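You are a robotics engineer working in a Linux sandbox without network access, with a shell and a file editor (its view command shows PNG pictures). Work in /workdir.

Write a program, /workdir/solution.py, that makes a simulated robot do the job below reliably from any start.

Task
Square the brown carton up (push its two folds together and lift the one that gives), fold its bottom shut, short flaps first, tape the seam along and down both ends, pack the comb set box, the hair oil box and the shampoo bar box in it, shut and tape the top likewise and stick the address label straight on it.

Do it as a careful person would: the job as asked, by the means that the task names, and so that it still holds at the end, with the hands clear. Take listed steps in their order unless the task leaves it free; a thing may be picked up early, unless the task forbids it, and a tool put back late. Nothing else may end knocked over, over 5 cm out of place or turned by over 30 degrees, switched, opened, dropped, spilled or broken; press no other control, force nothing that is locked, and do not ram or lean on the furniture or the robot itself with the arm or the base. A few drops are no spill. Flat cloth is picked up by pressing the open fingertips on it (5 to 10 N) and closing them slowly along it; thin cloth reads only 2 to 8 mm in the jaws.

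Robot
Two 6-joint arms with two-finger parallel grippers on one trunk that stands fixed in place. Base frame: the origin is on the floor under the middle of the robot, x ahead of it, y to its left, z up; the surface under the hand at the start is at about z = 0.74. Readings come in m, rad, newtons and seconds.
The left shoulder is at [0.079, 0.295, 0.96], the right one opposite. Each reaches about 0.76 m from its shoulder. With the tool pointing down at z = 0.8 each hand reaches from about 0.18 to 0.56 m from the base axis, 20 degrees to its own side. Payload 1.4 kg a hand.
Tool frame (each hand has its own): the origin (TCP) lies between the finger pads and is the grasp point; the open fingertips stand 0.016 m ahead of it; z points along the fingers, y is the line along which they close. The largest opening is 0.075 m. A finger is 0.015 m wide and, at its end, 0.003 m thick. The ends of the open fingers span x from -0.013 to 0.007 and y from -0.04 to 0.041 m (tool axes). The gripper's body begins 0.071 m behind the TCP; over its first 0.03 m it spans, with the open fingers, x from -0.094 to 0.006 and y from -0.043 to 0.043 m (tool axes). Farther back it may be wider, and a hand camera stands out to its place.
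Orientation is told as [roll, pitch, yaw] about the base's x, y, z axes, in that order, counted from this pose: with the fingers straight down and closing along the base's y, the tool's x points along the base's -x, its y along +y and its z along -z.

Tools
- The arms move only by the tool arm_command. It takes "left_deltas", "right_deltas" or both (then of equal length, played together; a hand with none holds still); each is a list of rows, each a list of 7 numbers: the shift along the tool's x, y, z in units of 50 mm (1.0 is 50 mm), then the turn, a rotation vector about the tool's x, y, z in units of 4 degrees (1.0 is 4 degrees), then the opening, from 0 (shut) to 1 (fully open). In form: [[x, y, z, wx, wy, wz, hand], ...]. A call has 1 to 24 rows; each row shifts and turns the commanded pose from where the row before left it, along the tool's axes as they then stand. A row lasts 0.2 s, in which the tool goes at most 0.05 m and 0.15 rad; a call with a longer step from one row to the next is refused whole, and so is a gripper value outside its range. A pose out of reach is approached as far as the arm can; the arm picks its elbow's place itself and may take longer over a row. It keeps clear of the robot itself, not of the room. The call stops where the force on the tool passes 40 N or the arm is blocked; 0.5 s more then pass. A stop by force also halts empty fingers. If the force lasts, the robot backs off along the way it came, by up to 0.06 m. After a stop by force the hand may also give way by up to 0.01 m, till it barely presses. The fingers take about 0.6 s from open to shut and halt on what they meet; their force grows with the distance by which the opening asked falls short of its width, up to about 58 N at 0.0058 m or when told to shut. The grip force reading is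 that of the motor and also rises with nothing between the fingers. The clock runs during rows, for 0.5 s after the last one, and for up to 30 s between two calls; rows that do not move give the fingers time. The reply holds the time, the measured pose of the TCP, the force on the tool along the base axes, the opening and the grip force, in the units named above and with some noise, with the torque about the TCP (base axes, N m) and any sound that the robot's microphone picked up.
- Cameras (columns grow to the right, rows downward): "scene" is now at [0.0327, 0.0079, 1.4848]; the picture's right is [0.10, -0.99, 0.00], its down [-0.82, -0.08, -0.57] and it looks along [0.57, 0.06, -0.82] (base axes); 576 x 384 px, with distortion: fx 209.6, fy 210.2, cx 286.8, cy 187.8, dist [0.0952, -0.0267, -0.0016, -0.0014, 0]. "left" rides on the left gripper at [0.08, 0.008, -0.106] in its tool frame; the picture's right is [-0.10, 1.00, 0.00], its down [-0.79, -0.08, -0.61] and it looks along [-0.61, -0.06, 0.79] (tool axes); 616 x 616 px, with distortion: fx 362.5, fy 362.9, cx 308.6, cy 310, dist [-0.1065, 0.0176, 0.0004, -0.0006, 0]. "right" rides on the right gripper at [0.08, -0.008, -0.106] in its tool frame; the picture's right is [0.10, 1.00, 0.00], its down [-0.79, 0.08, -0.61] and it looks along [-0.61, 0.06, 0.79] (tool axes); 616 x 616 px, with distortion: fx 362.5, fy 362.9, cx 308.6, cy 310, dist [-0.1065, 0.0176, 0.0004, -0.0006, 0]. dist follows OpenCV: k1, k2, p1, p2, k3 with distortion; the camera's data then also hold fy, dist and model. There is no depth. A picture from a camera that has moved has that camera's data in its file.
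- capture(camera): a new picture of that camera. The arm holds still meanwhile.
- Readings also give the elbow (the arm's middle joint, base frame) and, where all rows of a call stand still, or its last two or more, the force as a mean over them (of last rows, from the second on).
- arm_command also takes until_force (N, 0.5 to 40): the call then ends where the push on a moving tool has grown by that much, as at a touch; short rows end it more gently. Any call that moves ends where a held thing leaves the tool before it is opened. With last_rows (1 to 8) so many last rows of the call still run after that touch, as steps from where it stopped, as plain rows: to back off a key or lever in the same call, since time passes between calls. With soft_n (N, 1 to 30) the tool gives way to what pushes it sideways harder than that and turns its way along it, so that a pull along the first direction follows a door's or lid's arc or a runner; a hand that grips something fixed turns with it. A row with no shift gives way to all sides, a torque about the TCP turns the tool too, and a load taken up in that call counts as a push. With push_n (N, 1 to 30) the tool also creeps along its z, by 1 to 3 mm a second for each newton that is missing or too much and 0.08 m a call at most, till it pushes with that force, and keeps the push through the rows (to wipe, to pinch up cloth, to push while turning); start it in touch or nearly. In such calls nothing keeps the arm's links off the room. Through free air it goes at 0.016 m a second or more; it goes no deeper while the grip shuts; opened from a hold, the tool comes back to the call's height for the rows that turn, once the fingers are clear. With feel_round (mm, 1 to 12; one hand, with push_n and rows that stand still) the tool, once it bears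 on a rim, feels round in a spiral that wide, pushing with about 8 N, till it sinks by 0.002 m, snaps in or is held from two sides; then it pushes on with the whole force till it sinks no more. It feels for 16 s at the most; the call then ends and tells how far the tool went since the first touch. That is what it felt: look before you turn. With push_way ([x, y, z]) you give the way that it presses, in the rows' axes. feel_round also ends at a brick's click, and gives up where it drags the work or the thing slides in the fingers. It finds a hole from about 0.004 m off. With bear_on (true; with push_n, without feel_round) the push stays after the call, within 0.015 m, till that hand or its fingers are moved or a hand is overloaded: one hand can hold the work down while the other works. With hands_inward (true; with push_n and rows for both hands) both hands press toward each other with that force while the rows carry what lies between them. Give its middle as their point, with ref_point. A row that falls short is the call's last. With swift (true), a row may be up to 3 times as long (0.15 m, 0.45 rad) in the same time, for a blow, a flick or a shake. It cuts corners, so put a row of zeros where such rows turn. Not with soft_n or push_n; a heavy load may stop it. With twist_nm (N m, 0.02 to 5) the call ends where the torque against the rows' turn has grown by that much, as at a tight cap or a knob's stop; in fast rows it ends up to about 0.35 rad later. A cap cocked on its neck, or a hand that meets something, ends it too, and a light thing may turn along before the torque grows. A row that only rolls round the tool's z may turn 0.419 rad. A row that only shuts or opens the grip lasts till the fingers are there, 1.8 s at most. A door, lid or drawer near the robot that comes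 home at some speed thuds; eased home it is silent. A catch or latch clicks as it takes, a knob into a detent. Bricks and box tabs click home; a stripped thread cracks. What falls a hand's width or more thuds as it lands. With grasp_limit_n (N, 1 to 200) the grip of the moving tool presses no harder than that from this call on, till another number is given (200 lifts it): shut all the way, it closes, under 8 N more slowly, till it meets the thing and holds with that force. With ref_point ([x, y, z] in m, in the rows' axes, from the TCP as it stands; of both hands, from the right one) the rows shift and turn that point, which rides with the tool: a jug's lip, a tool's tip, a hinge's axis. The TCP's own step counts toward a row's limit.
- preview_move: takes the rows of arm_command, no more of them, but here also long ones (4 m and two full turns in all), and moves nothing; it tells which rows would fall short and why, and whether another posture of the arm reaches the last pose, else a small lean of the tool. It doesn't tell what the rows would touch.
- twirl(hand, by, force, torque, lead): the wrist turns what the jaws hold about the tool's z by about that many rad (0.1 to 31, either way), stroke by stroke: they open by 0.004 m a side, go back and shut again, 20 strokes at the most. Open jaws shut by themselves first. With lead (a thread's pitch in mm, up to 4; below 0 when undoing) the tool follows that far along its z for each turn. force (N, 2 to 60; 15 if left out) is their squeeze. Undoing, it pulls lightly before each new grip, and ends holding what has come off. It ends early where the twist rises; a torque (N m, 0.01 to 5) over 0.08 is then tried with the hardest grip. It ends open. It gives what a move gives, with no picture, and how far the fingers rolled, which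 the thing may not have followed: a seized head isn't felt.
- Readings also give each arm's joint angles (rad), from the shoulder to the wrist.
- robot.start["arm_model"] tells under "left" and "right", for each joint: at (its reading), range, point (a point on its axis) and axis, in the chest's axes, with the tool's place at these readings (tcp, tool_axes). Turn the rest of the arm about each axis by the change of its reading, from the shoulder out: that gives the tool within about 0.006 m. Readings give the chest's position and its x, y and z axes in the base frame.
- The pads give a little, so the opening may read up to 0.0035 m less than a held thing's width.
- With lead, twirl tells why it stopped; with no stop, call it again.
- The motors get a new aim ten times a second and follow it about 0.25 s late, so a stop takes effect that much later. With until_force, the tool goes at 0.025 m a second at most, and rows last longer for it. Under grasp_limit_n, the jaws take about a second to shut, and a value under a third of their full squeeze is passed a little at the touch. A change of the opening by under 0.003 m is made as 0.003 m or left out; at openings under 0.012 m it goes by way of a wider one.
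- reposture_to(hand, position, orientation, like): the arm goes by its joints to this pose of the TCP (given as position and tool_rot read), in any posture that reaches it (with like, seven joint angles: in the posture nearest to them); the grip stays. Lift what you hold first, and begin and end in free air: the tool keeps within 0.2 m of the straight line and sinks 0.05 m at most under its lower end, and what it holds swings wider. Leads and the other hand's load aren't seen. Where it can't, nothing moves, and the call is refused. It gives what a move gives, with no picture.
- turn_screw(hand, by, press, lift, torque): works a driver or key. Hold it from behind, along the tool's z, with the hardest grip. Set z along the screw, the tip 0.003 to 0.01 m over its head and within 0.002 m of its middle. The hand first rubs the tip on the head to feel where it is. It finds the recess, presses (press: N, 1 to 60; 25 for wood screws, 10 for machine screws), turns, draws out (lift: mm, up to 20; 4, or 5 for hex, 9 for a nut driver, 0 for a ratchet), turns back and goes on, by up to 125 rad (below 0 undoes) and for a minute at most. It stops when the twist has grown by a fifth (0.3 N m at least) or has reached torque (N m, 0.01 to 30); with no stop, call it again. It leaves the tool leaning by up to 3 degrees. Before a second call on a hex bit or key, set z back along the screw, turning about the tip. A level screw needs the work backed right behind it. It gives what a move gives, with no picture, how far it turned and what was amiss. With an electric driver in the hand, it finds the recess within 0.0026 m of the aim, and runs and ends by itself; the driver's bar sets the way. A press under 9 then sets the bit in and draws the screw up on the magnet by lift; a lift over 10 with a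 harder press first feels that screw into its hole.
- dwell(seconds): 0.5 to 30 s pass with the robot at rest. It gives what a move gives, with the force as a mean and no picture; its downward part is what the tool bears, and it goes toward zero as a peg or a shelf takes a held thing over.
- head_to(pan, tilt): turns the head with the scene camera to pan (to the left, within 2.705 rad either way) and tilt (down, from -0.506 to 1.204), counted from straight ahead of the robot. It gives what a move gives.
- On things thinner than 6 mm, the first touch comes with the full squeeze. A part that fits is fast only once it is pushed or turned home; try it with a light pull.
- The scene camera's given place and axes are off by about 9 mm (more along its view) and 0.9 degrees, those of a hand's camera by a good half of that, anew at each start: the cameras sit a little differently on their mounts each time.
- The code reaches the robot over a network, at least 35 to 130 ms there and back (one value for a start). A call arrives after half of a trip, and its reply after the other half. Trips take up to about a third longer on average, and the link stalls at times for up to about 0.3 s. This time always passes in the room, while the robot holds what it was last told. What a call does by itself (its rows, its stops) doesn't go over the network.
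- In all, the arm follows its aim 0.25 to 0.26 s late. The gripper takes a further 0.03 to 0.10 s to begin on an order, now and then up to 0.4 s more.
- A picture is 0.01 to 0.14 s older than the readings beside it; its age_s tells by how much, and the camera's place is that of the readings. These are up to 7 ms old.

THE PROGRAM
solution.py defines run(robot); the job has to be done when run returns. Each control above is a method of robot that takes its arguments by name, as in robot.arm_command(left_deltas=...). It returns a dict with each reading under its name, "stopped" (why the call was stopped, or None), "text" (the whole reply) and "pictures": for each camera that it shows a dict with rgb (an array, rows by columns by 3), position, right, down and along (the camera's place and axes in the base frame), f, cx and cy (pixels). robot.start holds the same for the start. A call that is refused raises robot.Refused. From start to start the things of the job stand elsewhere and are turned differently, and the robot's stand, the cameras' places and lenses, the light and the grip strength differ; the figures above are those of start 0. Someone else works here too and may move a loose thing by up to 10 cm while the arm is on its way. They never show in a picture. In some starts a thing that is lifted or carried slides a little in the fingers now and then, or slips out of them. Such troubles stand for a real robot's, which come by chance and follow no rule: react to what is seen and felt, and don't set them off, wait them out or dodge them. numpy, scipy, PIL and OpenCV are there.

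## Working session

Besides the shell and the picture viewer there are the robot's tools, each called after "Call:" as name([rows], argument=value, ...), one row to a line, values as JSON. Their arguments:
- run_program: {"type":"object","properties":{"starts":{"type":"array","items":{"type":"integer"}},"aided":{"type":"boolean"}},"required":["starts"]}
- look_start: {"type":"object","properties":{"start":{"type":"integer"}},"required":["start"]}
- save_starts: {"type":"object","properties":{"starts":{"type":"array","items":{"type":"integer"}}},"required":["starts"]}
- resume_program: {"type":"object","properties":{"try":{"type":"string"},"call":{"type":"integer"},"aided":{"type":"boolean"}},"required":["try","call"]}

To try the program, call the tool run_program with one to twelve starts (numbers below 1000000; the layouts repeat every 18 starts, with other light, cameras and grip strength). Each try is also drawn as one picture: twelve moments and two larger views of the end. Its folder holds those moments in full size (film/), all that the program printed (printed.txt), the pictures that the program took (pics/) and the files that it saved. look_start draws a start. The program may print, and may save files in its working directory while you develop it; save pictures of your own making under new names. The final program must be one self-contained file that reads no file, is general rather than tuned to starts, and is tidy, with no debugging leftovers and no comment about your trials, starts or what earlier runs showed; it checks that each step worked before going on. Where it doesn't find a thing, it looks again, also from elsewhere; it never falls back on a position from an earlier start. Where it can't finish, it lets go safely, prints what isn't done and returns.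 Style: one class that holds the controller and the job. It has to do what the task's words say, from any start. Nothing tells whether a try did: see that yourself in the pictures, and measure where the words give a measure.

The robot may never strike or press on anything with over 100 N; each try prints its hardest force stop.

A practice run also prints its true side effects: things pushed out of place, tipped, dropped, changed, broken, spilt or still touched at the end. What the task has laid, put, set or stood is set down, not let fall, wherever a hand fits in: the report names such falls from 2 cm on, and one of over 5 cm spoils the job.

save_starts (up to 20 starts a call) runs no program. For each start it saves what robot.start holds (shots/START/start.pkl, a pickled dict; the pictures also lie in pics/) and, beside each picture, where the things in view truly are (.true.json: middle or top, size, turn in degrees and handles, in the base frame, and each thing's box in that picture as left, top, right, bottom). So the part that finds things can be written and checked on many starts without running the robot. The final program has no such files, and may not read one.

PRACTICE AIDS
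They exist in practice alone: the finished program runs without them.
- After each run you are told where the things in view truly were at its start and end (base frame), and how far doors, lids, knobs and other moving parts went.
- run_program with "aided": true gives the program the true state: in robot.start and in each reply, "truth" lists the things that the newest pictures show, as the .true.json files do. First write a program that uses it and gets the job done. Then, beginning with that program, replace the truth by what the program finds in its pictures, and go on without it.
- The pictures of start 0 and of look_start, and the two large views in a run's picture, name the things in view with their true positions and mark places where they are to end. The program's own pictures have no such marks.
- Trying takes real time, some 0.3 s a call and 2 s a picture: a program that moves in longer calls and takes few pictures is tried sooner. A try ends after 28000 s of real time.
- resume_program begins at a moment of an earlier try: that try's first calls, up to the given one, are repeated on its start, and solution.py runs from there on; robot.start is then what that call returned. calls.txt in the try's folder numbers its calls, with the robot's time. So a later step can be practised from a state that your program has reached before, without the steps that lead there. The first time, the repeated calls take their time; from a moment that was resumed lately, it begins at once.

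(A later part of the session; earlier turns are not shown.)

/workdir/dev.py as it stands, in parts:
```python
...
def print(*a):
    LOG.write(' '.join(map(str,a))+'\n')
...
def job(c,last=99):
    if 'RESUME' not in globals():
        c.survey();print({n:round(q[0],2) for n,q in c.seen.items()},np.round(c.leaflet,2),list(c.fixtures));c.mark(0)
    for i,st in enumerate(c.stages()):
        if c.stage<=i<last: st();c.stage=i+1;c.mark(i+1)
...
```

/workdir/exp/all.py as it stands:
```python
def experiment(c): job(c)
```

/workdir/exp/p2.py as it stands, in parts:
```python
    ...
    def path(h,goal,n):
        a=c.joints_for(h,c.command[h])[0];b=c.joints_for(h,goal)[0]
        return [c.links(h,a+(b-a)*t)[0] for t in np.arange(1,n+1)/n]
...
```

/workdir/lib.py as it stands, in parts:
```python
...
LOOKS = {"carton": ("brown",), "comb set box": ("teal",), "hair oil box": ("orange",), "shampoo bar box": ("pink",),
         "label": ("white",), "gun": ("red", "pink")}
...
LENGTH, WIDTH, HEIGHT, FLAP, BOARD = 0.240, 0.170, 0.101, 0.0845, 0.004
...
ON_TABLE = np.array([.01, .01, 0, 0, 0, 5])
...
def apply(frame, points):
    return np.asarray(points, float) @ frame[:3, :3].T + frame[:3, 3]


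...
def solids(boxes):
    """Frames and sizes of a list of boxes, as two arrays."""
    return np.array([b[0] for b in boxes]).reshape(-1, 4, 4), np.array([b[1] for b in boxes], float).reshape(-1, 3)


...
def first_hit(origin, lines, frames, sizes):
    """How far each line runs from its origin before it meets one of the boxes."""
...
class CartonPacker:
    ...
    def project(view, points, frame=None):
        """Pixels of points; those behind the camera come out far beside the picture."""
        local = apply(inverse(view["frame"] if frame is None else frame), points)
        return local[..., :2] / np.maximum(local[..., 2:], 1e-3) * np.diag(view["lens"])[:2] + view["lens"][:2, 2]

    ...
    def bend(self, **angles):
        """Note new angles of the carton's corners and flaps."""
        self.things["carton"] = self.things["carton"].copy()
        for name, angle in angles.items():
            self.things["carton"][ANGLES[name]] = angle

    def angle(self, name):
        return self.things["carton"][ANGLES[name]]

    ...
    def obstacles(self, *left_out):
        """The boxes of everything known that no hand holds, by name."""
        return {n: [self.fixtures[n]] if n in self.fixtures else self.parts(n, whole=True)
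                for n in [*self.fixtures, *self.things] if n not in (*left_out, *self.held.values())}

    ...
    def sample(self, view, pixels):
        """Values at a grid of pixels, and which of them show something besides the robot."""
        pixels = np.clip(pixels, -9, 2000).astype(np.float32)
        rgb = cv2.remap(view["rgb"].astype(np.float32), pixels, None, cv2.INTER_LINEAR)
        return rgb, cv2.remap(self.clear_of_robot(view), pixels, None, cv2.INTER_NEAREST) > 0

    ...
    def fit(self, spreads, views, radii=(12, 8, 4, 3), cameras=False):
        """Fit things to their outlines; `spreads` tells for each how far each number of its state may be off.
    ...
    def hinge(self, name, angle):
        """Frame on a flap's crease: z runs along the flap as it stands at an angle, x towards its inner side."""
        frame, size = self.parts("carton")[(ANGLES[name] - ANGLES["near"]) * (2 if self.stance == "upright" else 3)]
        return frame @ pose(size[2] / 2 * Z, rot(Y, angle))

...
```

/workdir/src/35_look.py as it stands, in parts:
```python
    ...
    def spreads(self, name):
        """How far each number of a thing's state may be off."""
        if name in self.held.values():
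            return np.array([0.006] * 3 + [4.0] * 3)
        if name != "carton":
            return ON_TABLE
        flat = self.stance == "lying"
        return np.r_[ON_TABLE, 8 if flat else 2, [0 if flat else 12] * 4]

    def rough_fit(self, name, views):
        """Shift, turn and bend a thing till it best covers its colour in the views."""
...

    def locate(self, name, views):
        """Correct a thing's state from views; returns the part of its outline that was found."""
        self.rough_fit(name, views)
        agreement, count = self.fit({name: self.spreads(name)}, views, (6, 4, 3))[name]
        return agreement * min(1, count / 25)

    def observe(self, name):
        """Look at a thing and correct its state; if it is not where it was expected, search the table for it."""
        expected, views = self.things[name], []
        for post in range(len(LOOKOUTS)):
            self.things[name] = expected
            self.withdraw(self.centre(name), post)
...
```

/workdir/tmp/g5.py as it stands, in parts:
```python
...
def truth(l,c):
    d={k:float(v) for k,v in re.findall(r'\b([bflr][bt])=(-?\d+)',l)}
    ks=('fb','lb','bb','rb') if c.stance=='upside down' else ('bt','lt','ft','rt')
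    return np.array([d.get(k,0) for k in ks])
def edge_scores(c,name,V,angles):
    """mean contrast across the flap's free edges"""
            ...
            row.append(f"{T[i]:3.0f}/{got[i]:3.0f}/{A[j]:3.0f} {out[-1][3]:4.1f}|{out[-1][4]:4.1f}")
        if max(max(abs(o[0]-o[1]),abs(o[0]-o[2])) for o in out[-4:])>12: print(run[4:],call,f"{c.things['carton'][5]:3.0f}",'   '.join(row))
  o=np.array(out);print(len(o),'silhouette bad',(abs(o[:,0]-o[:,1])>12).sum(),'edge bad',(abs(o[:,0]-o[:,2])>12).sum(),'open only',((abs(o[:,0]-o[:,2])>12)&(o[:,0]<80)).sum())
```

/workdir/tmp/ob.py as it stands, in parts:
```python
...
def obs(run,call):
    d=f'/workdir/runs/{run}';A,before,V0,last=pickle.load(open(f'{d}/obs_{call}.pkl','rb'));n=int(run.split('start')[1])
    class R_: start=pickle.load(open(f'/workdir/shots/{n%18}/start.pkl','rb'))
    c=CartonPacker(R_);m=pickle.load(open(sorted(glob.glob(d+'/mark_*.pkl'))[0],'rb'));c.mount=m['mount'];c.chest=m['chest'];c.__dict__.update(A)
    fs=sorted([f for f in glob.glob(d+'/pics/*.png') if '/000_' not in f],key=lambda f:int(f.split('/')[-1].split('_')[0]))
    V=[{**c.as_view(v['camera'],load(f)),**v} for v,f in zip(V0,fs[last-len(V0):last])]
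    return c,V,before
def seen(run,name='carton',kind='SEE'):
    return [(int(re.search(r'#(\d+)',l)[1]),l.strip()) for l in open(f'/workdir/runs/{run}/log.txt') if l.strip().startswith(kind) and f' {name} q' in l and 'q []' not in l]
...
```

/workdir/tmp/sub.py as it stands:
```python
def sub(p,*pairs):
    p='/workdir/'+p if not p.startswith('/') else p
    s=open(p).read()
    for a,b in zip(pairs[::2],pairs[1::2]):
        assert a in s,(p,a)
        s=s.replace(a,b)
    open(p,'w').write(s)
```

```bash
cd /workdir; cat src/20_calib.py; ls runs | tail -30; cat runs/070_start16/printed.txt | tail -5; ls runs/070_start16 | head -30
```

```text
    # ------------------------------------------------------------------ cameras

    @staticmethod
    def given_frame(picture):
        u, _, v = np.linalg.svd(np.column_stack([picture["right"], picture["down"], picture["along"]]))
        return pose(picture["position"], u @ v)

    def looks(self, *cameras):
        """Views from these cameras, once the arms have come to rest."""
        self.call("dwell", seconds=0.6)
        return [self.as_view(c, self.call("capture", camera=c)["pictures"][c]) for c in cameras]

    def as_view(self, camera, picture):
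        """A picture without its distortion, with the camera's place and the arms' postures."""
        lens = np.array([[picture["f"], 0, picture["cx"]], [0, picture.get("fy", picture["f"]), picture["cy"]], [0, 0, 1]])
        rgb = np.asarray(picture["rgb"], np.uint8)
        maps = cv2.initUndistortRectifyMap(lens, np.array(picture.get("dist", np.zeros(5)), float), None, lens,
                                           rgb.shape[1::-1], cv2.CV_32FC1)
        view = {"camera": camera, "lens": lens, "given": self.given_frame(picture),
                "rgb": cv2.remap(rgb, *maps, cv2.INTER_CUBIC),
                "valid": cv2.remap(np.ones(rgb.shape[:2], np.uint8), *maps, cv2.INTER_NEAREST),
                "arms": {h: (self.joints_for(h, self.reading(h))[0], self.width(h)) for h in HANDS}}
        if camera in HANDS:
            view["q"] = self.joints_for(camera, view["given"] @ inverse(self.mount[camera]))[0]
        view["frame"] = self.camera_frame(view, self.errors)
        return view

    def camera_frame(self, view, errors):
        camera, error = view["camera"], errors[view["camera"]]
        base = self.true_pose(camera, view["q"], error) @ self.mount[camera] if camera in HANDS else view["given"]
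        return base @ pose(error[-6:-3], cv2.Rodrigues(error[-3:])[0])

    @staticmethod
    def project(view, points, frame=None):
        """Pixels of points; those behind the camera come out far beside the picture."""
        local = apply(inverse(view["frame"] if frame is None else frame), points)
        return local[..., :2] / np.maximum(local[..., 2:], 1e-3) * np.diag(view["lens"])[:2] + view["lens"][:2, 2]

    @staticmethod
    def sight_lines(view, pixels):
        """Unit directions of pixels, in the camera's axes."""
        lines = np.column_stack([(pixels - view["lens"][:2, 2]) / np.diag(view["lens"])[:2], np.ones(len(pixels))])
        return lines / np.linalg.norm(lines, axis=1, keepdims=True)

    # ------------------------------------------------------------------ self-calibration

    @staticmethod
    def split_errors(scaled):
        return dict(zip(CAMERAS, np.split(scaled * ERROR_SPREAD, [15, 30])))

    def error_prior(self, scaled):
        """Residuals that keep the errors likely, and the hands about where they are read."""
        drift = []
        for h in HANDS:
            usual = pose((0.38, 0.17 * SIDE[h], 0.85), down())
            drift.append(self.true_pose(h, self.joints_for(h, usual)[0], self.split_errors(scaled)[h])[:3, 3] - usual[:3, 3])
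        return np.r_[scaled, np.ravel(drift) / 0.005]

    def adopt_errors(self, scaled, views):
        self.errors = self.split_errors(scaled)
        for view in views:
            view["frame"] = self.camera_frame(view, self.errors)
            view.pop("clear", None)
        for h in HANDS:
            self.aim[h] = self.true_pose(h, self.joints_for(h, self.command[h])[0] - self.drag[h])

    def tracks(self, views):
        """Features seen in three or more views: for each sighting its view, its feature and its sight line."""
        sift, equalise, lines, codes = cv2.SIFT_create(900, contrastThreshold=0.015), cv2.createCLAHE(3, (6, 6)), [], []
        for view in views:
            zoom = 2 if view["camera"] == "scene" else 1
            grey = equalise.apply(cv2.cvtColor(view["rgb"], cv2.COLOR_RGB2GRAY))
            keys, code = sift.detectAndCompute(cv2.resize(grey, None, fx=zoom, fy=zoom, interpolation=cv2.INTER_CUBIC), None)
            lines.append(self.sight_lines(view, (np.array([k.pt for k in keys]) + 0.25) / zoom - 0.5))
            codes.append(np.sqrt(code / code.sum(1, keepdims=True)))
        first, links = np.cumsum([0] + [len(c) for c in codes]), [np.zeros((0, 2), int)]
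        for i, j in itertools.combinations(range(len(views)), 2):
            likeness = codes[i] @ codes[j].T
            rows, best = np.arange(len(likeness)), likeness.argmax(1)
            top = likeness[rows, best]
            mutual = top >= likeness.max(0)[best]
            likeness[rows, best] = 0
            moved = np.linalg.norm(lines[i] - lines[j][best], axis=1) > 0.012
            rows = rows[mutual & moved & (1 - top < 0.64 * (1 - likeness.max(1)))]
            if len(rows) < 12:
                continue
            a, b = lines[i][rows], lines[j][best[rows]]
            inliers = cv2.findEssentialMat(a[:, :2] / a[:, 2:], b[:, :2] / b[:, 2:], np.eye(3), cv2.RANSAC, 0.99, 0.003, 200)[1]
            if inliers is not None and inliers.sum() >= 12:
                rows = rows[inliers[:, 0] > 0]
                links.append(np.column_stack([first[i] + rows, first[j] + best[rows]]))
        links = np.vstack(links)
        feature = connected_components(coo_matrix((np.ones(len(links)), links.T), (first[-1],) * 2), directed=False)[1]
        seen_in = np.repeat(np.arange(len(views)), np.diff(first))
        counts = np.zeros((feature.max() + 1, len(views)), int)
        np.add.at(counts, (feature, seen_in), 1)
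        keep = ((counts.max(1) == 1) & (counts.sum(1) >= 3))[feature]
        return seen_in[keep], np.unique(feature[keep], return_inverse=True)[1], np.vstack(lines)[keep]

    def calibrate(self, views):
        """Find the errors of joints, arm bases and cameras that make all views agree; returns the features' places."""
        seen_in, feature, lines = self.tracks(views)
        gather = coo_matrix((np.ones(len(feature)), (feature, np.arange(len(feature))))).tocsr()

        def misses(x, weights):
            errors = self.split_errors(x)
            frames = np.array([self.camera_frame(v, errors) for v in views])[seen_in]
            origins, along = frames[:, :3, 3], np.einsum("nij,nj->ni", frames[:, :3, :3], lines)
            across = (np.eye(3) - along[:, :, None] * along[:, None]) * weights[:, None, None] ** 2
            sums = (gather @ across.reshape(-1, 9)).reshape(-1, 3, 3) + 1e-12 * np.eye(3)
            points = np.linalg.solve(sums, (gather @ np.einsum("nij,nj->ni", across, origins))[..., None])[..., 0]
            ranges = np.linalg.norm(points[feature] - origins, axis=1)
            return (points[feature] - origins) / ranges[:, None] - along, ranges, points

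        def residuals(x):
            return np.r_[(misses(x, trust / ranges)[0] * trust[:, None]).ravel() / 0.004, self.error_prior(x)]

        scaled, trust, ranges = np.zeros(len(ERROR_SPREAD)), np.ones(len(lines)), np.ones(len(lines))
        for scale in (0.06, 0.03, 0.015, 0.008, 0.005, 0.003):
            for _ in range(3):
                angles, ranges, points = misses(scaled, trust / ranges)
                trust = 1 / (1 + np.sum(angles ** 2, 1) / scale ** 2) * np.where(ranges > 0.12, 1, 1e-3)
            scaled = scaled + newton_step(residuals, scaled)
        self.adopt_errors(scaled, views)
        return points[gather @ (trust > 0.5) >= 3]
064_start0
065_start0
066_start0
067_start0
068_start13
068_start16
068_start17
068_start4
069_start0
069_start10
069_start14
069_start3
070_start0
070_start10
070_start13
070_start14
070_start16
070_start3
071_start13
072_start13
073_start1
073_start11
073_start12
073_start15
073_start2
073_start5
073_start6
073_start7
073_start8
073_start9
calls.txt
film
film.png
log.txt
mark_0.pkl
mark_1.pkl
mark_2.pkl
mark_3.pkl
mark_4.pkl
mark_5.pkl
mark_6.pkl
mark_7.pkl
mark_8.pkl
mark_9.pkl
obs_110.pkl
obs_116.pkl
obs_129.pkl
obs_135.pkl
obs_150.pkl
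obs_155.pkl
obs_180.pkl
obs_185.pkl
obs_206.pkl
obs_211.pkl
obs_232.pkl
obs_238.pkl
obs_251.pkl
obs_274.pkl
obs_279.pkl
obs_286.pkl
```

```bash
cd /workdir/tmp; cat > g6.py <<'E'
from g5 import *
A=np.arange(-20,113,2.)
for run in ('070_start16','070_start0','070_start10','070_start3','070_start14','072_start13'):
    last=None
    for call,l in seen(run):
        if 'TRUE' not in l: continue
        try: c,V,before=obs(run,call)
        except Exception as e: continue
        if c.stance=='lying': continue
        T=truth(l,c);key=(tuple((T[[0,2]]/4).round()),round(c.things['carton'][5]/5))
        if key==last: continue
        last=key;got=c.things['carton'][7:].copy()
        row=[]
        for i,name in ((0,'near'),(2,'far')):
            S,N=edge_scores(c,name,V,A);j=S.argmax();near=np.abs(A-T[i])<=6
            row.append(f"T{T[i]:3.0f} exp{before[7+i]:4.0f} sil{got[i]:4.0f} edge{A[j]:4.0f} {S[near].max():4.1f}|{S[np.abs(A-T[i])>14].max():4.1f}")
        print(run[4:],call,f"{c.things['carton'][5]:3.0f}",'    '.join(row))
E
python3 g6.py
```

```text
start16 150  15 T  0 exp   0 sil   3 edge   4 24.0| 7.2    T  2 exp   0 sil   2 edge   4 29.7|15.9
start16 232  18 T  0 exp   3 sil   3 edge   4 28.7| 9.8    T  0 exp  -1 sil  -1 edge  -4 26.6|14.6
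start16 274  18 T 45 exp  45 sil  47 edge  48 10.7|-0.2    T  0 exp  -1 sil  -1 edge   2 26.9|11.8
start16 307  18 T 54 exp  50 sil  56 edge  56 15.2| 5.6    T 46 exp  45 sil  46 edge  46 33.0|15.0
start16 327  44 T 54 exp  56 sil  58 edge  50 27.4|12.7    T 46 exp  46 sil  48 edge  44 31.2|24.9
start16 487  44 T 90 exp  90 sil 115 edge -18  1.9| 3.9    T 90 exp  90 sil 104 edge  72  0.0| 8.6
start16 510  13 T  1 exp   0 sil  45 edge   2 32.7| 5.8    T  1 exp   0 sil  -0 edge   2 26.7|11.7
start16 642   4 T  1 exp  45 sil  46 edge   4 31.5|16.0    T  1 exp  -0 sil   2 edge   4 28.3|11.5
start16 741   4 T 45 exp  45 sil  48 edge  52 16.7| 5.2    T  0 exp   3 sil   3 edge   4 28.1|14.4
start16 776   4 T 53 exp  50 sil  55 edge  54 24.9|18.3    T 46 exp  45 sil  47 edge  44 33.6|22.0
start16 794  39 T 53 exp  55 sil  55 edge  54 24.2|12.0    T 46 exp  47 sil  47 edge  44 32.4|17.1
start16 812  44 T 53 exp  55 sil  55 edge  58 26.2|14.7    T 46 exp  47 sil  48 edge  46 30.7|24.5
start0 167  13 T  0 exp   0 sil  -0 edge   4 25.8| 5.7    T  2 exp   0 sil   1 edge   4 29.6|14.8
start0 265  15 T 45 exp  45 sil  44 edge  44 10.0|-0.7    T  1 exp  -0 sil  -0 edge   2 29.0|11.6
start0 300  15 T 54 exp  50 sil  52 edge  54 13.3| 1.9    T 42 exp  45 sil  41 edge  44 33.5|13.5
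start0 321  43 T 54 exp  52 sil  83 edge  54 27.1|14.2    T 42 exp  41 sil  43 edge  44 31.0|21.3
start0 373  42 T 54 exp  83 sil  89 edge  56 28.1|14.7    T 42 exp  43 sil  43 edge  42 31.1|21.5
start10 152  16 T  0 exp   0 sil  -1 edge   2 29.9| 9.3    T  0 exp   0 sil   1 edge   2 28.7|13.3
start10 250  17 T 45 exp  45 sil  45 edge  42 10.8| 3.5    T -1 exp  -1 sil  -1 edge  -2 26.2| 7.5
start10 288  18 T 54 exp  50 sil  53 edge  54 10.7| 2.3    T 41 exp  45 sil  42 edge  40 33.6|10.0
start10 309  46 T 54 exp  53 sil  53 edge  52 31.8|15.5    T 41 exp  42 sil  42 edge  42 31.3|25.1
start10 385  47 T 90 exp  90 sil 120 edge -16  4.7| 6.4    T 90 exp  90 sil  97 edge  70  2.8|12.8
start10 409  -4 T  1 exp   0 sil  42 edge   4 31.8| 8.3    T  1 exp   0 sil   3 edge   0 27.4|10.0
start3 127  14 T  0 exp   0 sil  -1 edge   2 24.6| 8.6    T  2 exp   0 sil   1 edge   4 29.6|16.7
start3 227  15 T 45 exp  45 sil  44 edge  48 10.9| 2.5    T  1 exp  -0 sil  -1 edge   2 28.3|16.3
start3 264  16 T 54 exp  50 sil  53 edge  50 12.1| 2.6    T 42 exp  45 sil  41 edge  40 33.6|12.5
start3 285  49 T 54 exp  53 sil  54 edge  52 29.4|11.3    T 42 exp  41 sil  42 edge  40 30.9|18.9
start14 131  14 T  0 exp   0 sil   0 edge   4 23.2| 5.2    T  1 exp   0 sil   1 edge   2 29.1|15.8
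start14 226  16 T 45 exp  45 sil  46 edge  48  9.1| 1.3    T  1 exp   0 sil  -1 edge   2 28.3|13.9
start14 264  17 T 54 exp  50 sil  55 edge  54 10.6|-0.6    T 42 exp  45 sil  42 edge  40 33.6|10.8
start14 284  49 T 54 exp  55 sil  54 edge  54 29.6|10.8    T 42 exp  42 sil  42 edge  40 30.5|18.1
```

```bash
cd /workdir; cat tmp/sub.py; cat build.sh; python3 - <<'E'
import sys;sys.path.insert(0,'tmp')
from sub import sub
sub('src/35_look.py','''        return np.r_[ON_TABLE, 8 if flat else 2, [0 if flat else 12] * 4]
''','''        return np.r_[ON_TABLE, 8 if flat else 2, 0, [0 if flat else 12] * 3]
''','''        self.rough_fit(name, views)
        agreement, count = self.fit({name: self.spreads(name)}, views, (6, 4, 3))[name]
        return agreement * min(1, count / 25)
''','''        self.rough_fit(name, views)
        if name == "carton" and self.stance != "lying":
            self.fit({name: self.spreads(name)}, views, (6, 4))
            self.bend(near=self.near_flap(views))
        agreement, count = self.fit({name: self.spreads(name)}, views, (6, 4, 3))[name]
        if name == "carton":
            self.bend(far=min(self.angle("far"), 90))
        return agreement * min(1, count / 25)
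''','''    def locate(self, name, views):
''','''    def near_flap(self, views):
        """The near flap stands before the carton's own brown, so its angle is told by the contrast along its edges."""
        angles, parts, score = np.arange(-20, 81, 2), self.parts("carton"), 0
        span = parts.pop(1)[1][1]
        others = solids(parts + sum(self.obstacles("carton").values(), []))
        edge = [(0, y * span, FLAP) for y in np.linspace(-0.45, 0.45, 14)] + [(0, y * span, z) for y in (-0.5, 0.5) for z in (0.045, 0.06, 0.075)]
        points, beside = (np.vstack([apply(self.hinge("near", a), edge + step * np.repeat([Y, Z], (14, 6), 0)) for a in angles])
                          for step in (0, 0.004))
        for view in views:
            origin, pixels, radius = view["frame"][:3, 3], self.project(view, points), 2 if view["camera"] == "scene" else 4
            normals = (self.project(view, beside) - pixels)[:, ::-1] * (1, -1)
            normals /= np.linalg.norm(normals, axis=1, keepdims=True) + 1e-9
            rgb, clear = self.sample(view, pixels[:, None] + np.arange(-radius, radius + 1)[:, None] * normals[:, None])
            ranges, light = np.linalg.norm(points - origin, axis=1), np.log(rgb.sum(2) + 30)
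            in_sight = clear.all(1) & (first_hit(origin, (points - origin) / ranges[:, None], *others) > ranges - 0.01)
            contrast = np.minimum(5 * np.abs(light[:, 2:] - light[:, :-2]).max(1), 1)
            score += (in_sight * (contrast - 0.4)).reshape(len(angles), -1).sum(1)
        score = score - 3 * np.minimum(np.abs(angles - self.angle("near")) / 15, 1)
        return angles[score.argmax()] if score.max() > 6 else self.angle("near")

    def locate(self, name, views):
''')
E
./build.sh exp/all.py; cd tmp; cat > g7.py <<'E'
from g5 import *
for run in ('070_start16','070_start0','070_start10','070_start3','072_start13'):
    last=None
    for call,l in seen(run):
        if 'TRUE' not in l: continue
        try: c,V,before=obs(run,call)
        except Exception as e: continue
        if c.stance=='lying': continue
        T=truth(l,c);key=(tuple((T/4).round()),round(c.things['carton'][5]/5))
        if key==last: continue
        last=key;got=c.things['carton'].copy();c.things['carton']=before.copy()
        if abs(before[7]-T[0])>20: c.things['carton'][7]=T[0]
        q=c.locate('carton',V);x=c.things['carton']
        c.things['carton']=before.copy();c.things['carton'][7]=(0 if T[0]>20 else 45) if T[0]<80 else 90;c.locate('carton',V)
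        print(run[4:],call,T,x[7:].round(0),round(q,2),((x-got)[:2]*1e3).round(0),(x-got)[5].round(1),'| wrong prior ->',c.things['carton'][7])
E
python3 g7.py
```

```text
def sub(p,*pairs):
    p='/workdir/'+p if not p.startswith('/') else p
    s=open(p).read()
    for a,b in zip(pairs[::2],pairs[1::2]):
        assert a in s,(p,a)
        s=s.replace(a,b)
    open(p,'w').write(s)
#!/bin/bash
# usage: build.sh exp/file.py  -> solution.py for development
cd /workdir
cat src/[0-8]*.py > lib.py
cat lib.py dev.py $1 > solution.py
python3 -c "import ast;ast.parse(open('solution.py').read())"
start16 150 [0. 0. 2. 0.] [ 2.  1.  1. -0.] 0.93 [-0. -0.] -0.0 | wrong prior -> 4.0
start16 180 [ 0. 12.  0.  0.] [ 6. 11. -2. -5.] 0.74 [-0. -2.] 0.7 | wrong prior -> 6.0
start16 206 [ 0. 21.  0.  0.] [ 4. 22. -1. -0.] 0.86 [-0. -0.] 0.0 | wrong prior -> 4.0
start16 232 [ 0. 21.  0. 22.] [ 4. 22. -1. 22.] 0.83 [-0. -0.] 0.0 | wrong prior -> 4.0
start16 274 [45. 99.  0. 99.] [48. 92. -1. 89.] 0.83 [-0. -0.] -0.0 | wrong prior -> 48.0
start16 307 [54. 99. 46. 99.] [56. 93. 46. 98.] 0.75 [0. 0.] 0.1 | wrong prior -> 56.0
start16 327 [54. 99. 46. 99.] [56. 94. 48. 95.] 0.78 [-0.  0.] -0.0 | wrong prior -> 50.0
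start16 487 [90. 98. 90. 99.] [90. 95. 90. 92.] 0.84 [-0.  0.] 0.0 | wrong prior -> 90.0
start16 510 [1. 0. 1. 0.] [ 0.  1. -0. -0.] 0.76 [1. 0.] 0.4 | wrong prior -> 2.0
start16 642 [ 1. -2.  1.  0.] [0. 1. 2. 1.] 0.82 [0. 0.] 0.0 | wrong prior -> 4.0
start16 670 [ 1. 22.  1.  0.] [ 2. 24.  2.  1.] 0.84 [ 0. -0.] 0.0 | wrong prior -> 2.0
start16 699 [ 1. 22.  1. 22.] [ 0. 24.  3. 24.] 0.84 [0. 0.] 0.1 | wrong prior -> 2.0
start16 741 [45. 99.  0. 89.] [44. 96.  2. 92.] 0.84 [-0. -0.] -0.1 | wrong prior -> 54.0
start16 776 [53. 99. 46. 89.] [52. 96. 47. 92.] 0.83 [-0. -0.] -0.1 | wrong prior -> 54.0
start16 794 [53. 98. 46. 89.] [54. 99. 47. 94.] 0.86 [0. 0.] 0.1 | wrong prior -> 54.0
start16 812 [53. 98. 46. 89.] [56. 98. 48. 96.] 0.88 [-0.  0.] -0.1 | wrong prior -> 58.0
start0 167 [0. 0. 2. 0.] [ 4. -0.  1. -0.] 0.93 [-0. -0.] -0.0 | wrong prior -> 4.0
start0 197 [ 0. 22.  1.  0.] [ 2. 21. -0. -0.] 0.95 [-0. -0.] -0.0 | wrong prior -> 2.0
start0 223 [ 0. 22.  1. 22.] [ 4. 21. -0. 21.] 0.92 [-0.  0.] -0.0 | wrong prior -> 4.0
start0 265 [45. 99.  1. 99.] [44. 92. -0. 88.] 0.87 [0. 0.] -0.0 | wrong prior -> 48.0
start0 300 [54. 99. 42. 99.] [54. 96. 41. 95.] 0.81 [-0. -0.] -0.0 | wrong prior -> 54.0
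start0 321 [54. 99. 42. 99.] [54. 97. 43. 93.] 0.76 [ 0. -0.] -0.2 | wrong prior -> 56.0
start0 373 [54. 99. 42. 99.] [54. 96. 43. 84.] 0.75 [0. 0.] 0.1 | wrong prior -> 56.0
start10 152 [0. 1. 0. 0.] [ 0.  1.  1. -1.] 0.9 [-0.  0.] -0.0 | wrong prior -> 0.0
start10 179 [-2. 22.  0.  0.] [-2. 22.  0. -1.] 0.9 [-0. -0.] 0.0 | wrong prior -> -2.0
start10 206 [-1. 22. -1. 21.] [-2. 21. -1. 23.] 0.83 [ 0. -0.] -0.0 | wrong prior -> -2.0
start10 250 [ 45. 101.  -1.  98.] [42. 96. -1. 95.] 0.8 [-0.  0.] -0.1 | wrong prior -> 42.0
start10 288 [ 54. 101.  41.  98.] [50. 98. 42. 96.] 0.79 [0. 0.] -0.0 | wrong prior -> 54.0
start10 309 [ 54. 101.  41.  98.] [52. 97. 42. 98.] 0.76 [-0. -0.] 0.1 | wrong prior -> 52.0
start10 385 [ 90. 101.  90.  98.] [90. 91. 90. 93.] 0.84 [-0.  0.] -0.0 | wrong prior -> 90.0
start10 409 [1. 0. 1. 0.] [ 4.  2.  3. -1.] 0.76 [-0.  0.] -0.0 | wrong prior -> 4.0
start3 127 [0. 0. 2. 0.] [ 2. -0.  0. -1.] 0.84 [-0. -0.] 0.1 | wrong prior -> 2.0
start3 157 [ 0. 21.  1.  0.] [ 2. 21. -1. -1.] 0.87 [0. 0.] 0.1 | wrong prior -> 2.0
start3 184 [ 0. 21.  1. 22.] [ 2. 21. -1. 22.] 0.88 [-0.  0.] -0.0 | wrong prior -> 2.0
start3 227 [ 45.  99.   1. 100.] [46. 99. -1. 94.] 0.8 [-0. -0.] -0.1 | wrong prior -> 48.0
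start3 264 [ 54.  99.  42. 100.] [50. 96. 41. 92.] 0.77 [0. 0.] 0.0 | wrong prior -> 50.0
start3 285 [ 54.  99.  42. 100.] [ 52.  97.  42. 100.] 0.78 [0. 0.] -0.1 | wrong prior -> 52.0
```

```bash
cd /workdir
cat > exp/y1.py <<'E'
RESUME='070_start16 9'
def experiment(c):
    c.colours=dict(LOOKS);c.bend(near=52)
    job(c)
E
./build.sh exp/y1.py; cp lib.py tmp/lib_snapshot.py
(nohup python3 -u tmp/dry.py 1,2,5,6,7,8,9,11,12,15 > tmp/dry_a.txt 2>&1 &) ; grep -n "MARK" runs/070_start16/log.txt
```

```text
2:=== MARK 0 at call 61 t=52 cpu=35
36:=== MARK 1 at call 129 t=209 cpu=75
45:=== MARK 2 at call 150 t=242 cpu=76
119:=== MARK 3 at call 307 t=450 cpu=87
217:=== MARK 4 at call 487 t=681 cpu=99
229:=== MARK 5 at call 510 t=726 cpu=103
246:=== MARK 6 at call 549 t=776 cpu=105
263:=== MARK 7 at call 586 t=824 cpu=107
277:=== MARK 8 at call 622 t=867 cpu=109
348:=== MARK 9 at call 776 t=1098 cpu=143
```

Call:
resume_program(try="070_start16", call=776, aided=true)

```text
start 16: the program ran to its end; ended at 1255 s after 108 calls; force stops 0; side effects: post gun is still touched; picture: runs/074_start16/film.png
truly, at the start (base frame, m): brown carton middle [0.432, -0.041, 0.742], turned -82.0 degrees; comb set box middle [0.303, 0.173, 0.753], turned -93.0 degrees; brown carton inside top [0.388, -0.047, 0.828], turned -82.0 degrees; hair oil box middle [0.414, 0.127, 0.76], turned -5.0 degrees; shampoo bar box middle [0.444, 0.215, 0.756], turned 123.0 degrees; address label middle [0.563, 0.178, 0.815], turned -93.0 degrees; brown carton front bottom flap middle [0.339, -0.054, 0.742], turned to 0.0 degrees (shut 90.0, open 0.0); brown carton left bottom flap middle [0.339, -0.018, 0.749], turned to 0.0 degrees (shut 90.0, open 0.0); brown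 carton back bottom flap middle [0.362, -0.222, 0.752], turned to 0.0 degrees (shut 90.0, open 0.0); brown carton left wall middle [0.428, -0.006, 0.749], turned to 2.0 degrees (shut 90.0, open 0.0); brown carton back wall middle [0.455, -0.21, 0.752], turned to 178.0 degrees (shut 90.0, open 0.0); brown carton left top flap middle [0.517, 0.005, 0.749], turned to 0.0 degrees (shut 90.0, open 0.0); brown carton front top flap middle [0.525, -0.029, 0.742], turned to 0.0 degrees (shut 90.0, open 0.0); brown carton back top flap middle [0.548, -0.197, 0.752], turned to 0.0 degrees (shut 90.0, open 0.0); label feeder middle [0.589, 0.177, 0.777], turned -93.0 degrees; red tape gun middle [0.447, -0.447, 0.769], turned -11.0 degrees
truly, at the end (base frame, m): brown carton middle [0.448, 0.051, 0.792], turned -62.0 degrees; address label middle [0.563, 0.178, 0.815], turned -93.0 degrees; red tape gun middle [0.314, 0.059, 1.018], turned -40.0 degrees; brown carton left top flap middle [0.337, 0.078, 0.833], turned to 98.5 degrees (shut 90.0, open 0.0); brown carton back top flap middle [0.336, -0.015, 0.843], turned to 90.0 degrees (shut 90.0, open 0.0); brown carton front top flap middle [0.41, 0.031, 0.843], turned to 90.2 degrees (shut 90.0, open 0.0); brown carton left wall middle [0.316, 0.115, 0.792], turned to 87.7 degrees (shut 90.0, open 0.0); brown carton right top flap middle [0.408, -0.063, 0.839], turned to 89.9 degrees (shut 90.0, open 0.0); brown carton back wall middle [0.298, -0.036, 0.792], turned to 92.3 degrees (shut 90.0, open 0.0); label feeder middle [0.589, 0.177, 0.777], turned -93.0 degrees
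truly, parts that move: brown carton front bottom flap turns from 90 (shut) to 0 (open) degrees: 0 at the start, 0 to 90.8 on the way, 90 at the end; brown carton left bottom flap turns from 90 (shut) to 0 (open) degrees: 0 at the start, -0.5 to 162.5 on the way, 89.7 at the end; brown carton back bottom flap turns from 90 (shut) to 0 (open) degrees: 0 at the start, -10.2 to 90.5 on the way, 90 at the end; brown carton left wall turns from 90 (shut) to 0 (open) degrees: 2 at the start, 2 to 134.5 on the way, 87.7 at the end; brown carton back wall turns from 90 (shut) to 0 (open) degrees: 178 at the start, 45.5 to 178 on the way, 92.3 at the end; brown carton left top flap turns from 90 (shut) to 0 (open) degrees: 0 at the start, -1.5 to 162.6 on the way, 98.5 at the end; brown carton front top flap turns from 90 (shut) to 0 (open) degrees: 0 at the start, -0.5 to 90.3 on the way, 90.2 at the end; brown carton back top flap turns from 90 (shut) to 0 (open) degrees: 0 at the start, 0 to 90.3 on the way, 90 at the end
```

```bash
cd /workdir; cut -c1-210 runs/074_start16/log.txt | head -90; cat tmp/dry_a.txt | cut -c1-260
```

```text
 DO #776 slide_standing 0.00 x=0.434 y=-0.0815 yaw=46 left=-7.93 right=50.3 
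       .#777 clamp+4 l miss [-0.  1.  0.] F [-0. -1. -1.] w 0
       .#778 clamp+4 r miss [-1. -3. -1.] F [1. 1. 1.] w 0
    glance #782 p3 carton q [0.81] [ 0.494 -0.115] 3.7 [93. 52. 90. 47. 92.] TRUE W=88 bb=90 bt=53 fb=90 ft=46 lb=90 lt=99 rb=90 rt=89 off [ 2. -4.] 0.7 tilt 90
       .#783 clamp+6 l miss [0. 1. 1.] F [-0. -1. -1.] w 0 r miss [-2. -3. -3.] F [ 3.  2. -2.] w 0
       .#788 clamp+8 l miss [-0.  2.  1.] F [-0. -1. -1.] w 0 r miss [-1. -2. -0.] F [ 3.  2. -1.] w 0
       .#789 clamp+9 l miss [ 1. -0.  2.] F [ 0. -6. -1.] w 0 r miss [-2.  0. -0.] F [ 1.  6. -1.] w 0
       .#790 slide_standing+11 l miss [1. 2. 1.] F [ 1. -3. -3.] w 0 r miss [ 4. -6. -0.] F [ 0.  2. -1.] w 0
       .#791 slide_standing+13 l miss [-4.  3. -2.] F [-1.  1.  1.] w 0 r miss [ 3. -4.  3.] F [0. 1. 0.] w 0
  SEE #797 p6 carton q [0.86] [ 0.437 -0.083] 42.7 [93. 52. 98. 48. 93.] TRUE W=88 bb=90 bt=53 fb=90 ft=46 lb=90 lt=99 rb=90 rt=89 off [ 4. -4.] 0.7 tilt 90
 DO #797 slide_standing 0.00 x=0.434 y=-0.0815 yaw=46 left=-7.93 right=50.3 
       .#798 clamp+4 l miss [-3.  3. -3.] F [ 2. -4. -4.] w 0
       .#799 clamp+4 r miss [ 2. -2.  1.] F [ 1.  2. -1.] w 0
    glance #803 p9 carton q [0.78] [ 0.437 -0.083] 42.7 [93. 52. 98. 48. 93.] TRUE W=88 bb=90 bt=53 fb=90 ft=46 lb=90 lt=99 rb=90 rt=89 off [ 4. -4.] 0.7 tilt 90
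       .#804 clamp+6 l miss [0. 1. 0.] F [ 2. -4. -5.] w 0 r miss [-2. -2. -5.] F [ 1.  1. -0.] w 0
       .#806 clamp+8 l miss [-1.  2. -0.] F [ 2. -4. -4.] w 0 r miss [ 0. -3. -2.] F [ 0.  2. -1.] w 0
       .#807 clamp+9 l miss [1. 1. 1.] F [ 4. -7. -3.] w 0 r miss [-3. -2. -2.] F [-3.  5. -1.] w 0
       .#808 slide_standing+11 l miss [-1.  3. -2.] F [-0. -1. -1.] w 0 r miss [ 3. -5. -2.] F [ 1.  2. -1.] w 0
       .#809 slide_standing+13 l miss [-4.  2. -2.] F [-1.  3.  4.] w 0 r miss [ 1. -3.  2.] F [0. 1. 1.] w 0
  SEE #815 p12 carton q [0.88] [ 0.438 -0.081] 43.4 [92. 56. 98. 48. 97.] TRUE W=88 bb=90 bt=53 fb=90 ft=46 lb=90 lt=99 rb=90 rt=89 off [ 5. -3.] 0.4 tilt 90
  SEE #821 p15 gun q [0.89] [ 0.463 -0.421] 64.4  off [-1. -2.] -0.6 tilt 0
 DO #821 take_gun(180, -15) 0.00 
       .#822 take_gun+6 r miss [ 2. -3.  2.] F [ 1. -0.  0.] w 55
    glance #826 p18 gun q [0.85] [ 0.467 -0.421] 65.0  off [ 3. -2.] -0.0 tilt 0
       .#827 take_gun+8 r miss [ 3. -4.  3.] F [ 1.  1. -2.] w 55
       .#830 take_gun+10 r miss [ 0. -0.  2.] F [ 1.  1. -3.] w 55
       .#832 take_gun+12 r miss [-1.  0. -1.] F [ 0.  1. -2.] w 30
       .#834 take_gun+16 r miss [-1. -0. -2.] F [ 0.  0. -0.] w 22
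 DO #834 tape_seam 1.02 midway=-0.045 slope=89 arms=1.0@tape_seam+35
       .#835 tape_seam+15 l miss [-2.  0.  1.] F [ 0. -0. -1.] w 75
    glance #839 p21 carton q [0.87] [ 0.438 -0.081] 43.4 [92. 56. 98. 48. 97.] TRUE W=88 bb=90 bt=53 fb=90 ft=46 lb=90 lt=99 rb=90 rt=89 off [ 5. -3.] 0.4 tilt 90
       .#840 tape_seam+17 l miss [-3.  1. -1.] F [ 1. -0. -2.] w 75
       .#845 tape_seam+19 l miss [-4.  4.  3.] F [  2.  -2. -17.] w 59
       .#847 tape_seam+20 r miss [-3.  2. -0.] F [1. 0. 0.] w 22
       .#848 tape_seam+21 r miss [-4. -1. -1.] F [ 2.  2. -3.] w 22
       .#853 tape_seam+24 r miss [-1. -1. -1.] F [ 1.  1. -1.] w 22
     ~#854 tape_seam+25 heard: rip
       .#854 tape_seam+25 l miss [-4.  2.  3.] F [  4.  -4. -16.] w 59 r miss [-9.  7. -2.] F [-3.  5. -1.] w 22
     ~#855 tape_seam+26 heard: snap, rip, rip
       .#855 tape_seam+26 r miss [-9.  6. -4.] F [-4.  4.  1.] w 22
       .#856 tape_seam+27 l miss [-5.  3.  3.] F [  2.  -1. -17.] w 59 r miss [-5.  2. -3.] F [-0.  0.  0.] w 22
       .#857 tape_seam+28 r miss [2. 0. 2.] F [ 1.  0. -1.] w 22
     ~#858 tape_seam+29 heard: rip
       .#858 tape_seam+29 r miss [ 25. -80. -23.] F [-7.  6.  2.] w 22
     ~#859 tape_seam+31 heard: snap
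       .#859 tape_seam+31 l miss [-1.  1. -1.] F [-0.  0.  0.] w 0
       .#860 tape_seam+32 l miss [-1.  1.  4.] F [-0.  0. -0.] w 0
       .#861 tape_seam+33 l miss [-1.  2. -1.] F [  0.  -0. -11.] w 0
     ~#862 tape_seam+34 heard: rip
     ~#863 tape_seam+34 heard: rip
       .#863 tape_seam+34 r miss [-0.  3. -1.] F [-2.  1. -5.] w 22
     ~#864 tape_seam+35 heard: rip
       .#864 tape_seam+35 r miss [10. -9. 31.] F [-0. -0. -5.] w 22
     ~#865 tape_seam+36 heard: snap
       .#865 tape_seam+36 l miss [-7.  7. -1.] F [ -2.   1. -13.] w 0 r miss [ 16. -67.  31.] F [-0. -0. -2.] w 22
       .#866 tape_seam+37 r miss [ 23. -85.  65.] F [-1. -1. -8.] w 22
       .#867 tape_seam+40 r miss [ 35. -90.  65.] F [  0.   0. -11.] w 22
       .#868 tape_seam+40 r miss [ 44. -86.  64.] F [  0.   1. -12.] w 22
     ~#869 tape_seam+40 heard: rip
       .#869 tape_seam+40 r miss [ 55. -77.  65.] F [ -1.   2. -11.] w 22
     ~#870 tape_seam+43 heard: rip
       .#870 tape_seam+43 l miss [-5.  6. -1.] F [  0.  -2. -14.] w 0 r miss [44. -1. 65.] F [-3.  2. -8.] w 22
   #871 STOP tape_seam+44 None ['right hand out of reach, approached as far as the arm can: row 3 (row 3: the arm would meet the other arm; short by 0.01 m and 0.0 rad)'] {'left': 0.073, 'right': 0.069}
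Trouble in trying to tape the seam: the arms were stopped (out of reach).
       .#872 back_off+6 l miss [1. 1. 4.] F [-1.  0. -2.] w 0
       .#873 back_off+10 l miss [-2.  1.  0.] F [-0.  1. -0.] w 0
       .#874 back_off+6 r miss [ 2. 11. 13.] F [ 1. -0. -1.] w 22
  SEE #879 p24 carton q [0.55, 0.77] [0.374 0.008] 28.5 [93. 90. 91. 90. 91.] TRUE W=88 bb=90 bt=90 fb=90 ft=90 lb=90 lt=98 rb=90 rt=90 off [ 1. -3.] 0.5 tilt 90
=== MARK 10 at call 879 t=1252 cpu=11
  SEE #884 p27 gun q [0.0, 0.97] [0.452 0.195] 36.7  off [138. 136.] 76.7 tilt 95
 DO #884 back 31.59 lean=23.4 x=0.448 y=-0.449 yaw=-10.9 right-carton=12.2@take_gun+10 right-label=11.7@take_gun+16 right-feeder=7.7@take_gun+16
FAILED there is no room for it
LAYOUT 1 [0.377 0.007 2.9  ] gun [ 0.437 -0.354  1.607]
     station whole 3.20 [  0.504   0.013 -16.547] carton-feeder=1.5@open_up+39 carton-label=1.0@open_up+39 carton-hair oil box=0.4@there+1 carton-gun=0.3@there+1 17s
   slide_flat 1.89 {'x': 0.504, 'y': 0.008, 'yaw': -16.0, 'along': -0.033, 'tilt': 10.0, 'lean': 22.0} left-feeder=1.0@slide_flat+19 carton-gun=0.7@slide_flat+10 9s
   open_up(133,) 2.73 {'along': -0.029, 'tilt': 25.0, 'lean': 27.0, 'pitch': 46.0, 'swing': 12.0} carton-feeder=1.5@open_up+39 carton-label=1.0@open_up+39 carton-hair oil box=0.3@open_up+39 7s
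   slide [ 0.433 -0.081 45.946]
   slide [ 0.501 -0.101  5.931]
   slide [ 0.435 -0.083 46.164]
   119s
LAYOUT 2 [ 0.421 -0.034 12.286] gun [ 0.458 -0.385  5.649]
   slide_flat 1.79 {'x': 0.505, 'y': 0.008, 'yaw': -12.0, 'along': -0.067, 'tilt': 10.0, 'lean': 18.0} right-gun=0.9@slide_flat+14 left-hair oil box=0.6@slide_flat+18 carton-gun=0.3@slide_flat+10 4s
   open_up(133,) 0.75 {'along': -0.029, 'tilt': 25.0, 'lean': 27.0, 'pitch': 47.0, 'swing': 11.0} carton-hair oil box=0.7@open_up+39 4s
   slide [ 0.422 -0.09  44.538]
   slide [ 0.513 -0.11  13.62 ]
   slide [ 0.441 -0.071 48.759]
   84s
LAYOUT 5 [ 0.453 -0.068 -7.798] gun [ 0.438 -0.432  7.195]
   slide [ 0.426 -0.072 46.986]
   slide [ 0.483 -0.12   3.406]
   slide [ 0.435 -0.083 45.67 ]
   73s
LAYOUT 6 [0.485 0.014 8.183] gun [ 0.503 -0.37  11.382]
   slide [ 0.424 -0.088 46.04 ]
   slide [ 0.479 -0.116  5.559]
   slide [ 0.445 -0.082 46.224]
   48s
LAYOUT 7 [ 0.482 -0.048 -4.194] gun [ 0.518 -0.421 -5.025]
   slide [  0.484  -0.041 -24.027]
   slide [ 0.426 -0.072 46.986]
     station both_steps 1.88 [ 0.42  -0.042  4.209] left-label=1.9@take_box+12 1s
   both_steps 1.88 {'along': 0.007, 'lean': 24.0} left-label=1.9@take_box+12 0s
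   slide [ 0.501 -0.12  10.283]
   slide [ 0.447 -0.085 45.633]
   53s
LAYOUT 8 [0.363 0.099 4.167] gun [  0.383  -0.334 -15.801]
     station whole 1.41 [  0.447   0.05  -12.976] left-body=1.0@press+1 carton-leaflet=0.2@stand_up+10 8s
   slide_flat 0.67 {'x': 0.445, 'y': 0.05, 'yaw': -13.0, 'along': -0.065, 'tilt': 10.0, 'lean': -0.13} left-hair oil box=0.6@slide_flat+16 5s
   open_up(133,) 0.79 {'along': -0.028, 'tilt': 16.0, 'lean': 4.0, 'pitch': 59.0, 'swing': 35.0} left-body=0.4@pin_lip+9 7s
   slide [ 0.421 -0.07  46.943]
   slide [ 0.494 -0.102  6.438]
   shut_far 0.98 {'tilt': 82.0, 'lean': 15.0} left-reach=1.0@bend_flap+17 1s
   slide_standing 18.49 {'x': 0.424, 'y': 0.016, 'yaw': 55.0, 'left': -13.0, 'right': 60.0} right-leaflet=17.4@slide_standing+13 right-gun=1.1@slide_standing+11 3s
   tape_seam 0.69 {'midway': -0.045, 'slope': 89.0} arms=0.7@tape_seam+35 2s
   132s
LAYOUT 9 [ 0.421 -0.051  5.294] gun [ 0.44  -0.415 14.195]
     station whole 1.47 [  0.513  -0.046 -13.536] carton-gun=0.8@there+1 carton-feeder=0.5@open_up+39 9s
   slide_flat 0.62 {'x': 0.513, 'y': -0.043, 'yaw': -13.0, 'along': -0.06, 'tilt': 13.0, 'lean': 28.0} carton-gun=0.6@slide_flat+10 2s
   open_up(133,) 1.03 {'along': -0.046, 'tilt': 22.0, 'lean': 27.0, 'pitch': 46.0, 'swing': 0.0} carton-feeder=0.9@open_up+39 5s
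   slide [ 0.426 -0.08  45.846]
   slide [ 0.49  -0.12   4.092]
   slide [ 0.447 -0.085 46.002]
   79s
LAYOUT 11 [ 0.365 -0.064 -9.795] gun [ 0.374 -0.432  6.379]
   slide_flat 1.92 {'x': 0.526, 'y': -0.049, 'yaw': -4.0, 'along': -0.02, 'tilt': 10.0, 'lean': 6.0} right-gun=1.7@slide_flat+18 7s
   slide [ 0.42  -0.083 45.236]
   both_steps 0.74 {'along': 0.009, 'lean': 22.0} left-body=0.7@take_box+12 0s
   draw_box('shampoo bar box',) 0.57 {'by': 0.05, 'pitch': 57.0} left-carton=0.6@draw_box+10 0s
   slide [ 0.488 -0.116  5.203]
   slide [ 0.435 -0.085 45.633]
   98s
LAYOUT 12 [ 0.489  0.001 -8.838] gun [ 0.459 -0.372  9.373]
   slide [ 0.426 -0.072 46.986]
   slide [ 0.49  -0.117  4.757]
   slide [ 0.439 -0.077 46.945]
   60s
LAYOUT 15 [ 0.345  0.017 10.143] gun [ 0.38  -0.348 -2.808]
     station whole 3.28 [ 0.493  0.011 -8.643] right-gun=0.9@open_up+28 carton-feeder=0.8@open_up+39 arms=0.7@open_up+32 carton-leaflet=0.3@stand_up+10 carton-label=0.2@open_up+39 left-body=0.2@press+1 carton-gun=0.2@there+1 11s
   slide [ 0.489  0.013 -8.248]
   open_up(133,) 6.77 {'along': -0.042, 'tilt': 14.0, 'lean': 28.0, 'pitch': 45.0, 'swing': 23.0} right-gun=4.2@open_up+28 carton-feeder=1.5@open_up+39 left-body=0.4@press+1 carton-label=0.4@open_up+39 arms=0.2@open_up+37 5s
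   slide [ 0.426 -0.092 44.598]
   slide [ 0.499 -0.089  6.635]
   slide [ 0.434 -0.089 44.626]
   91s
```

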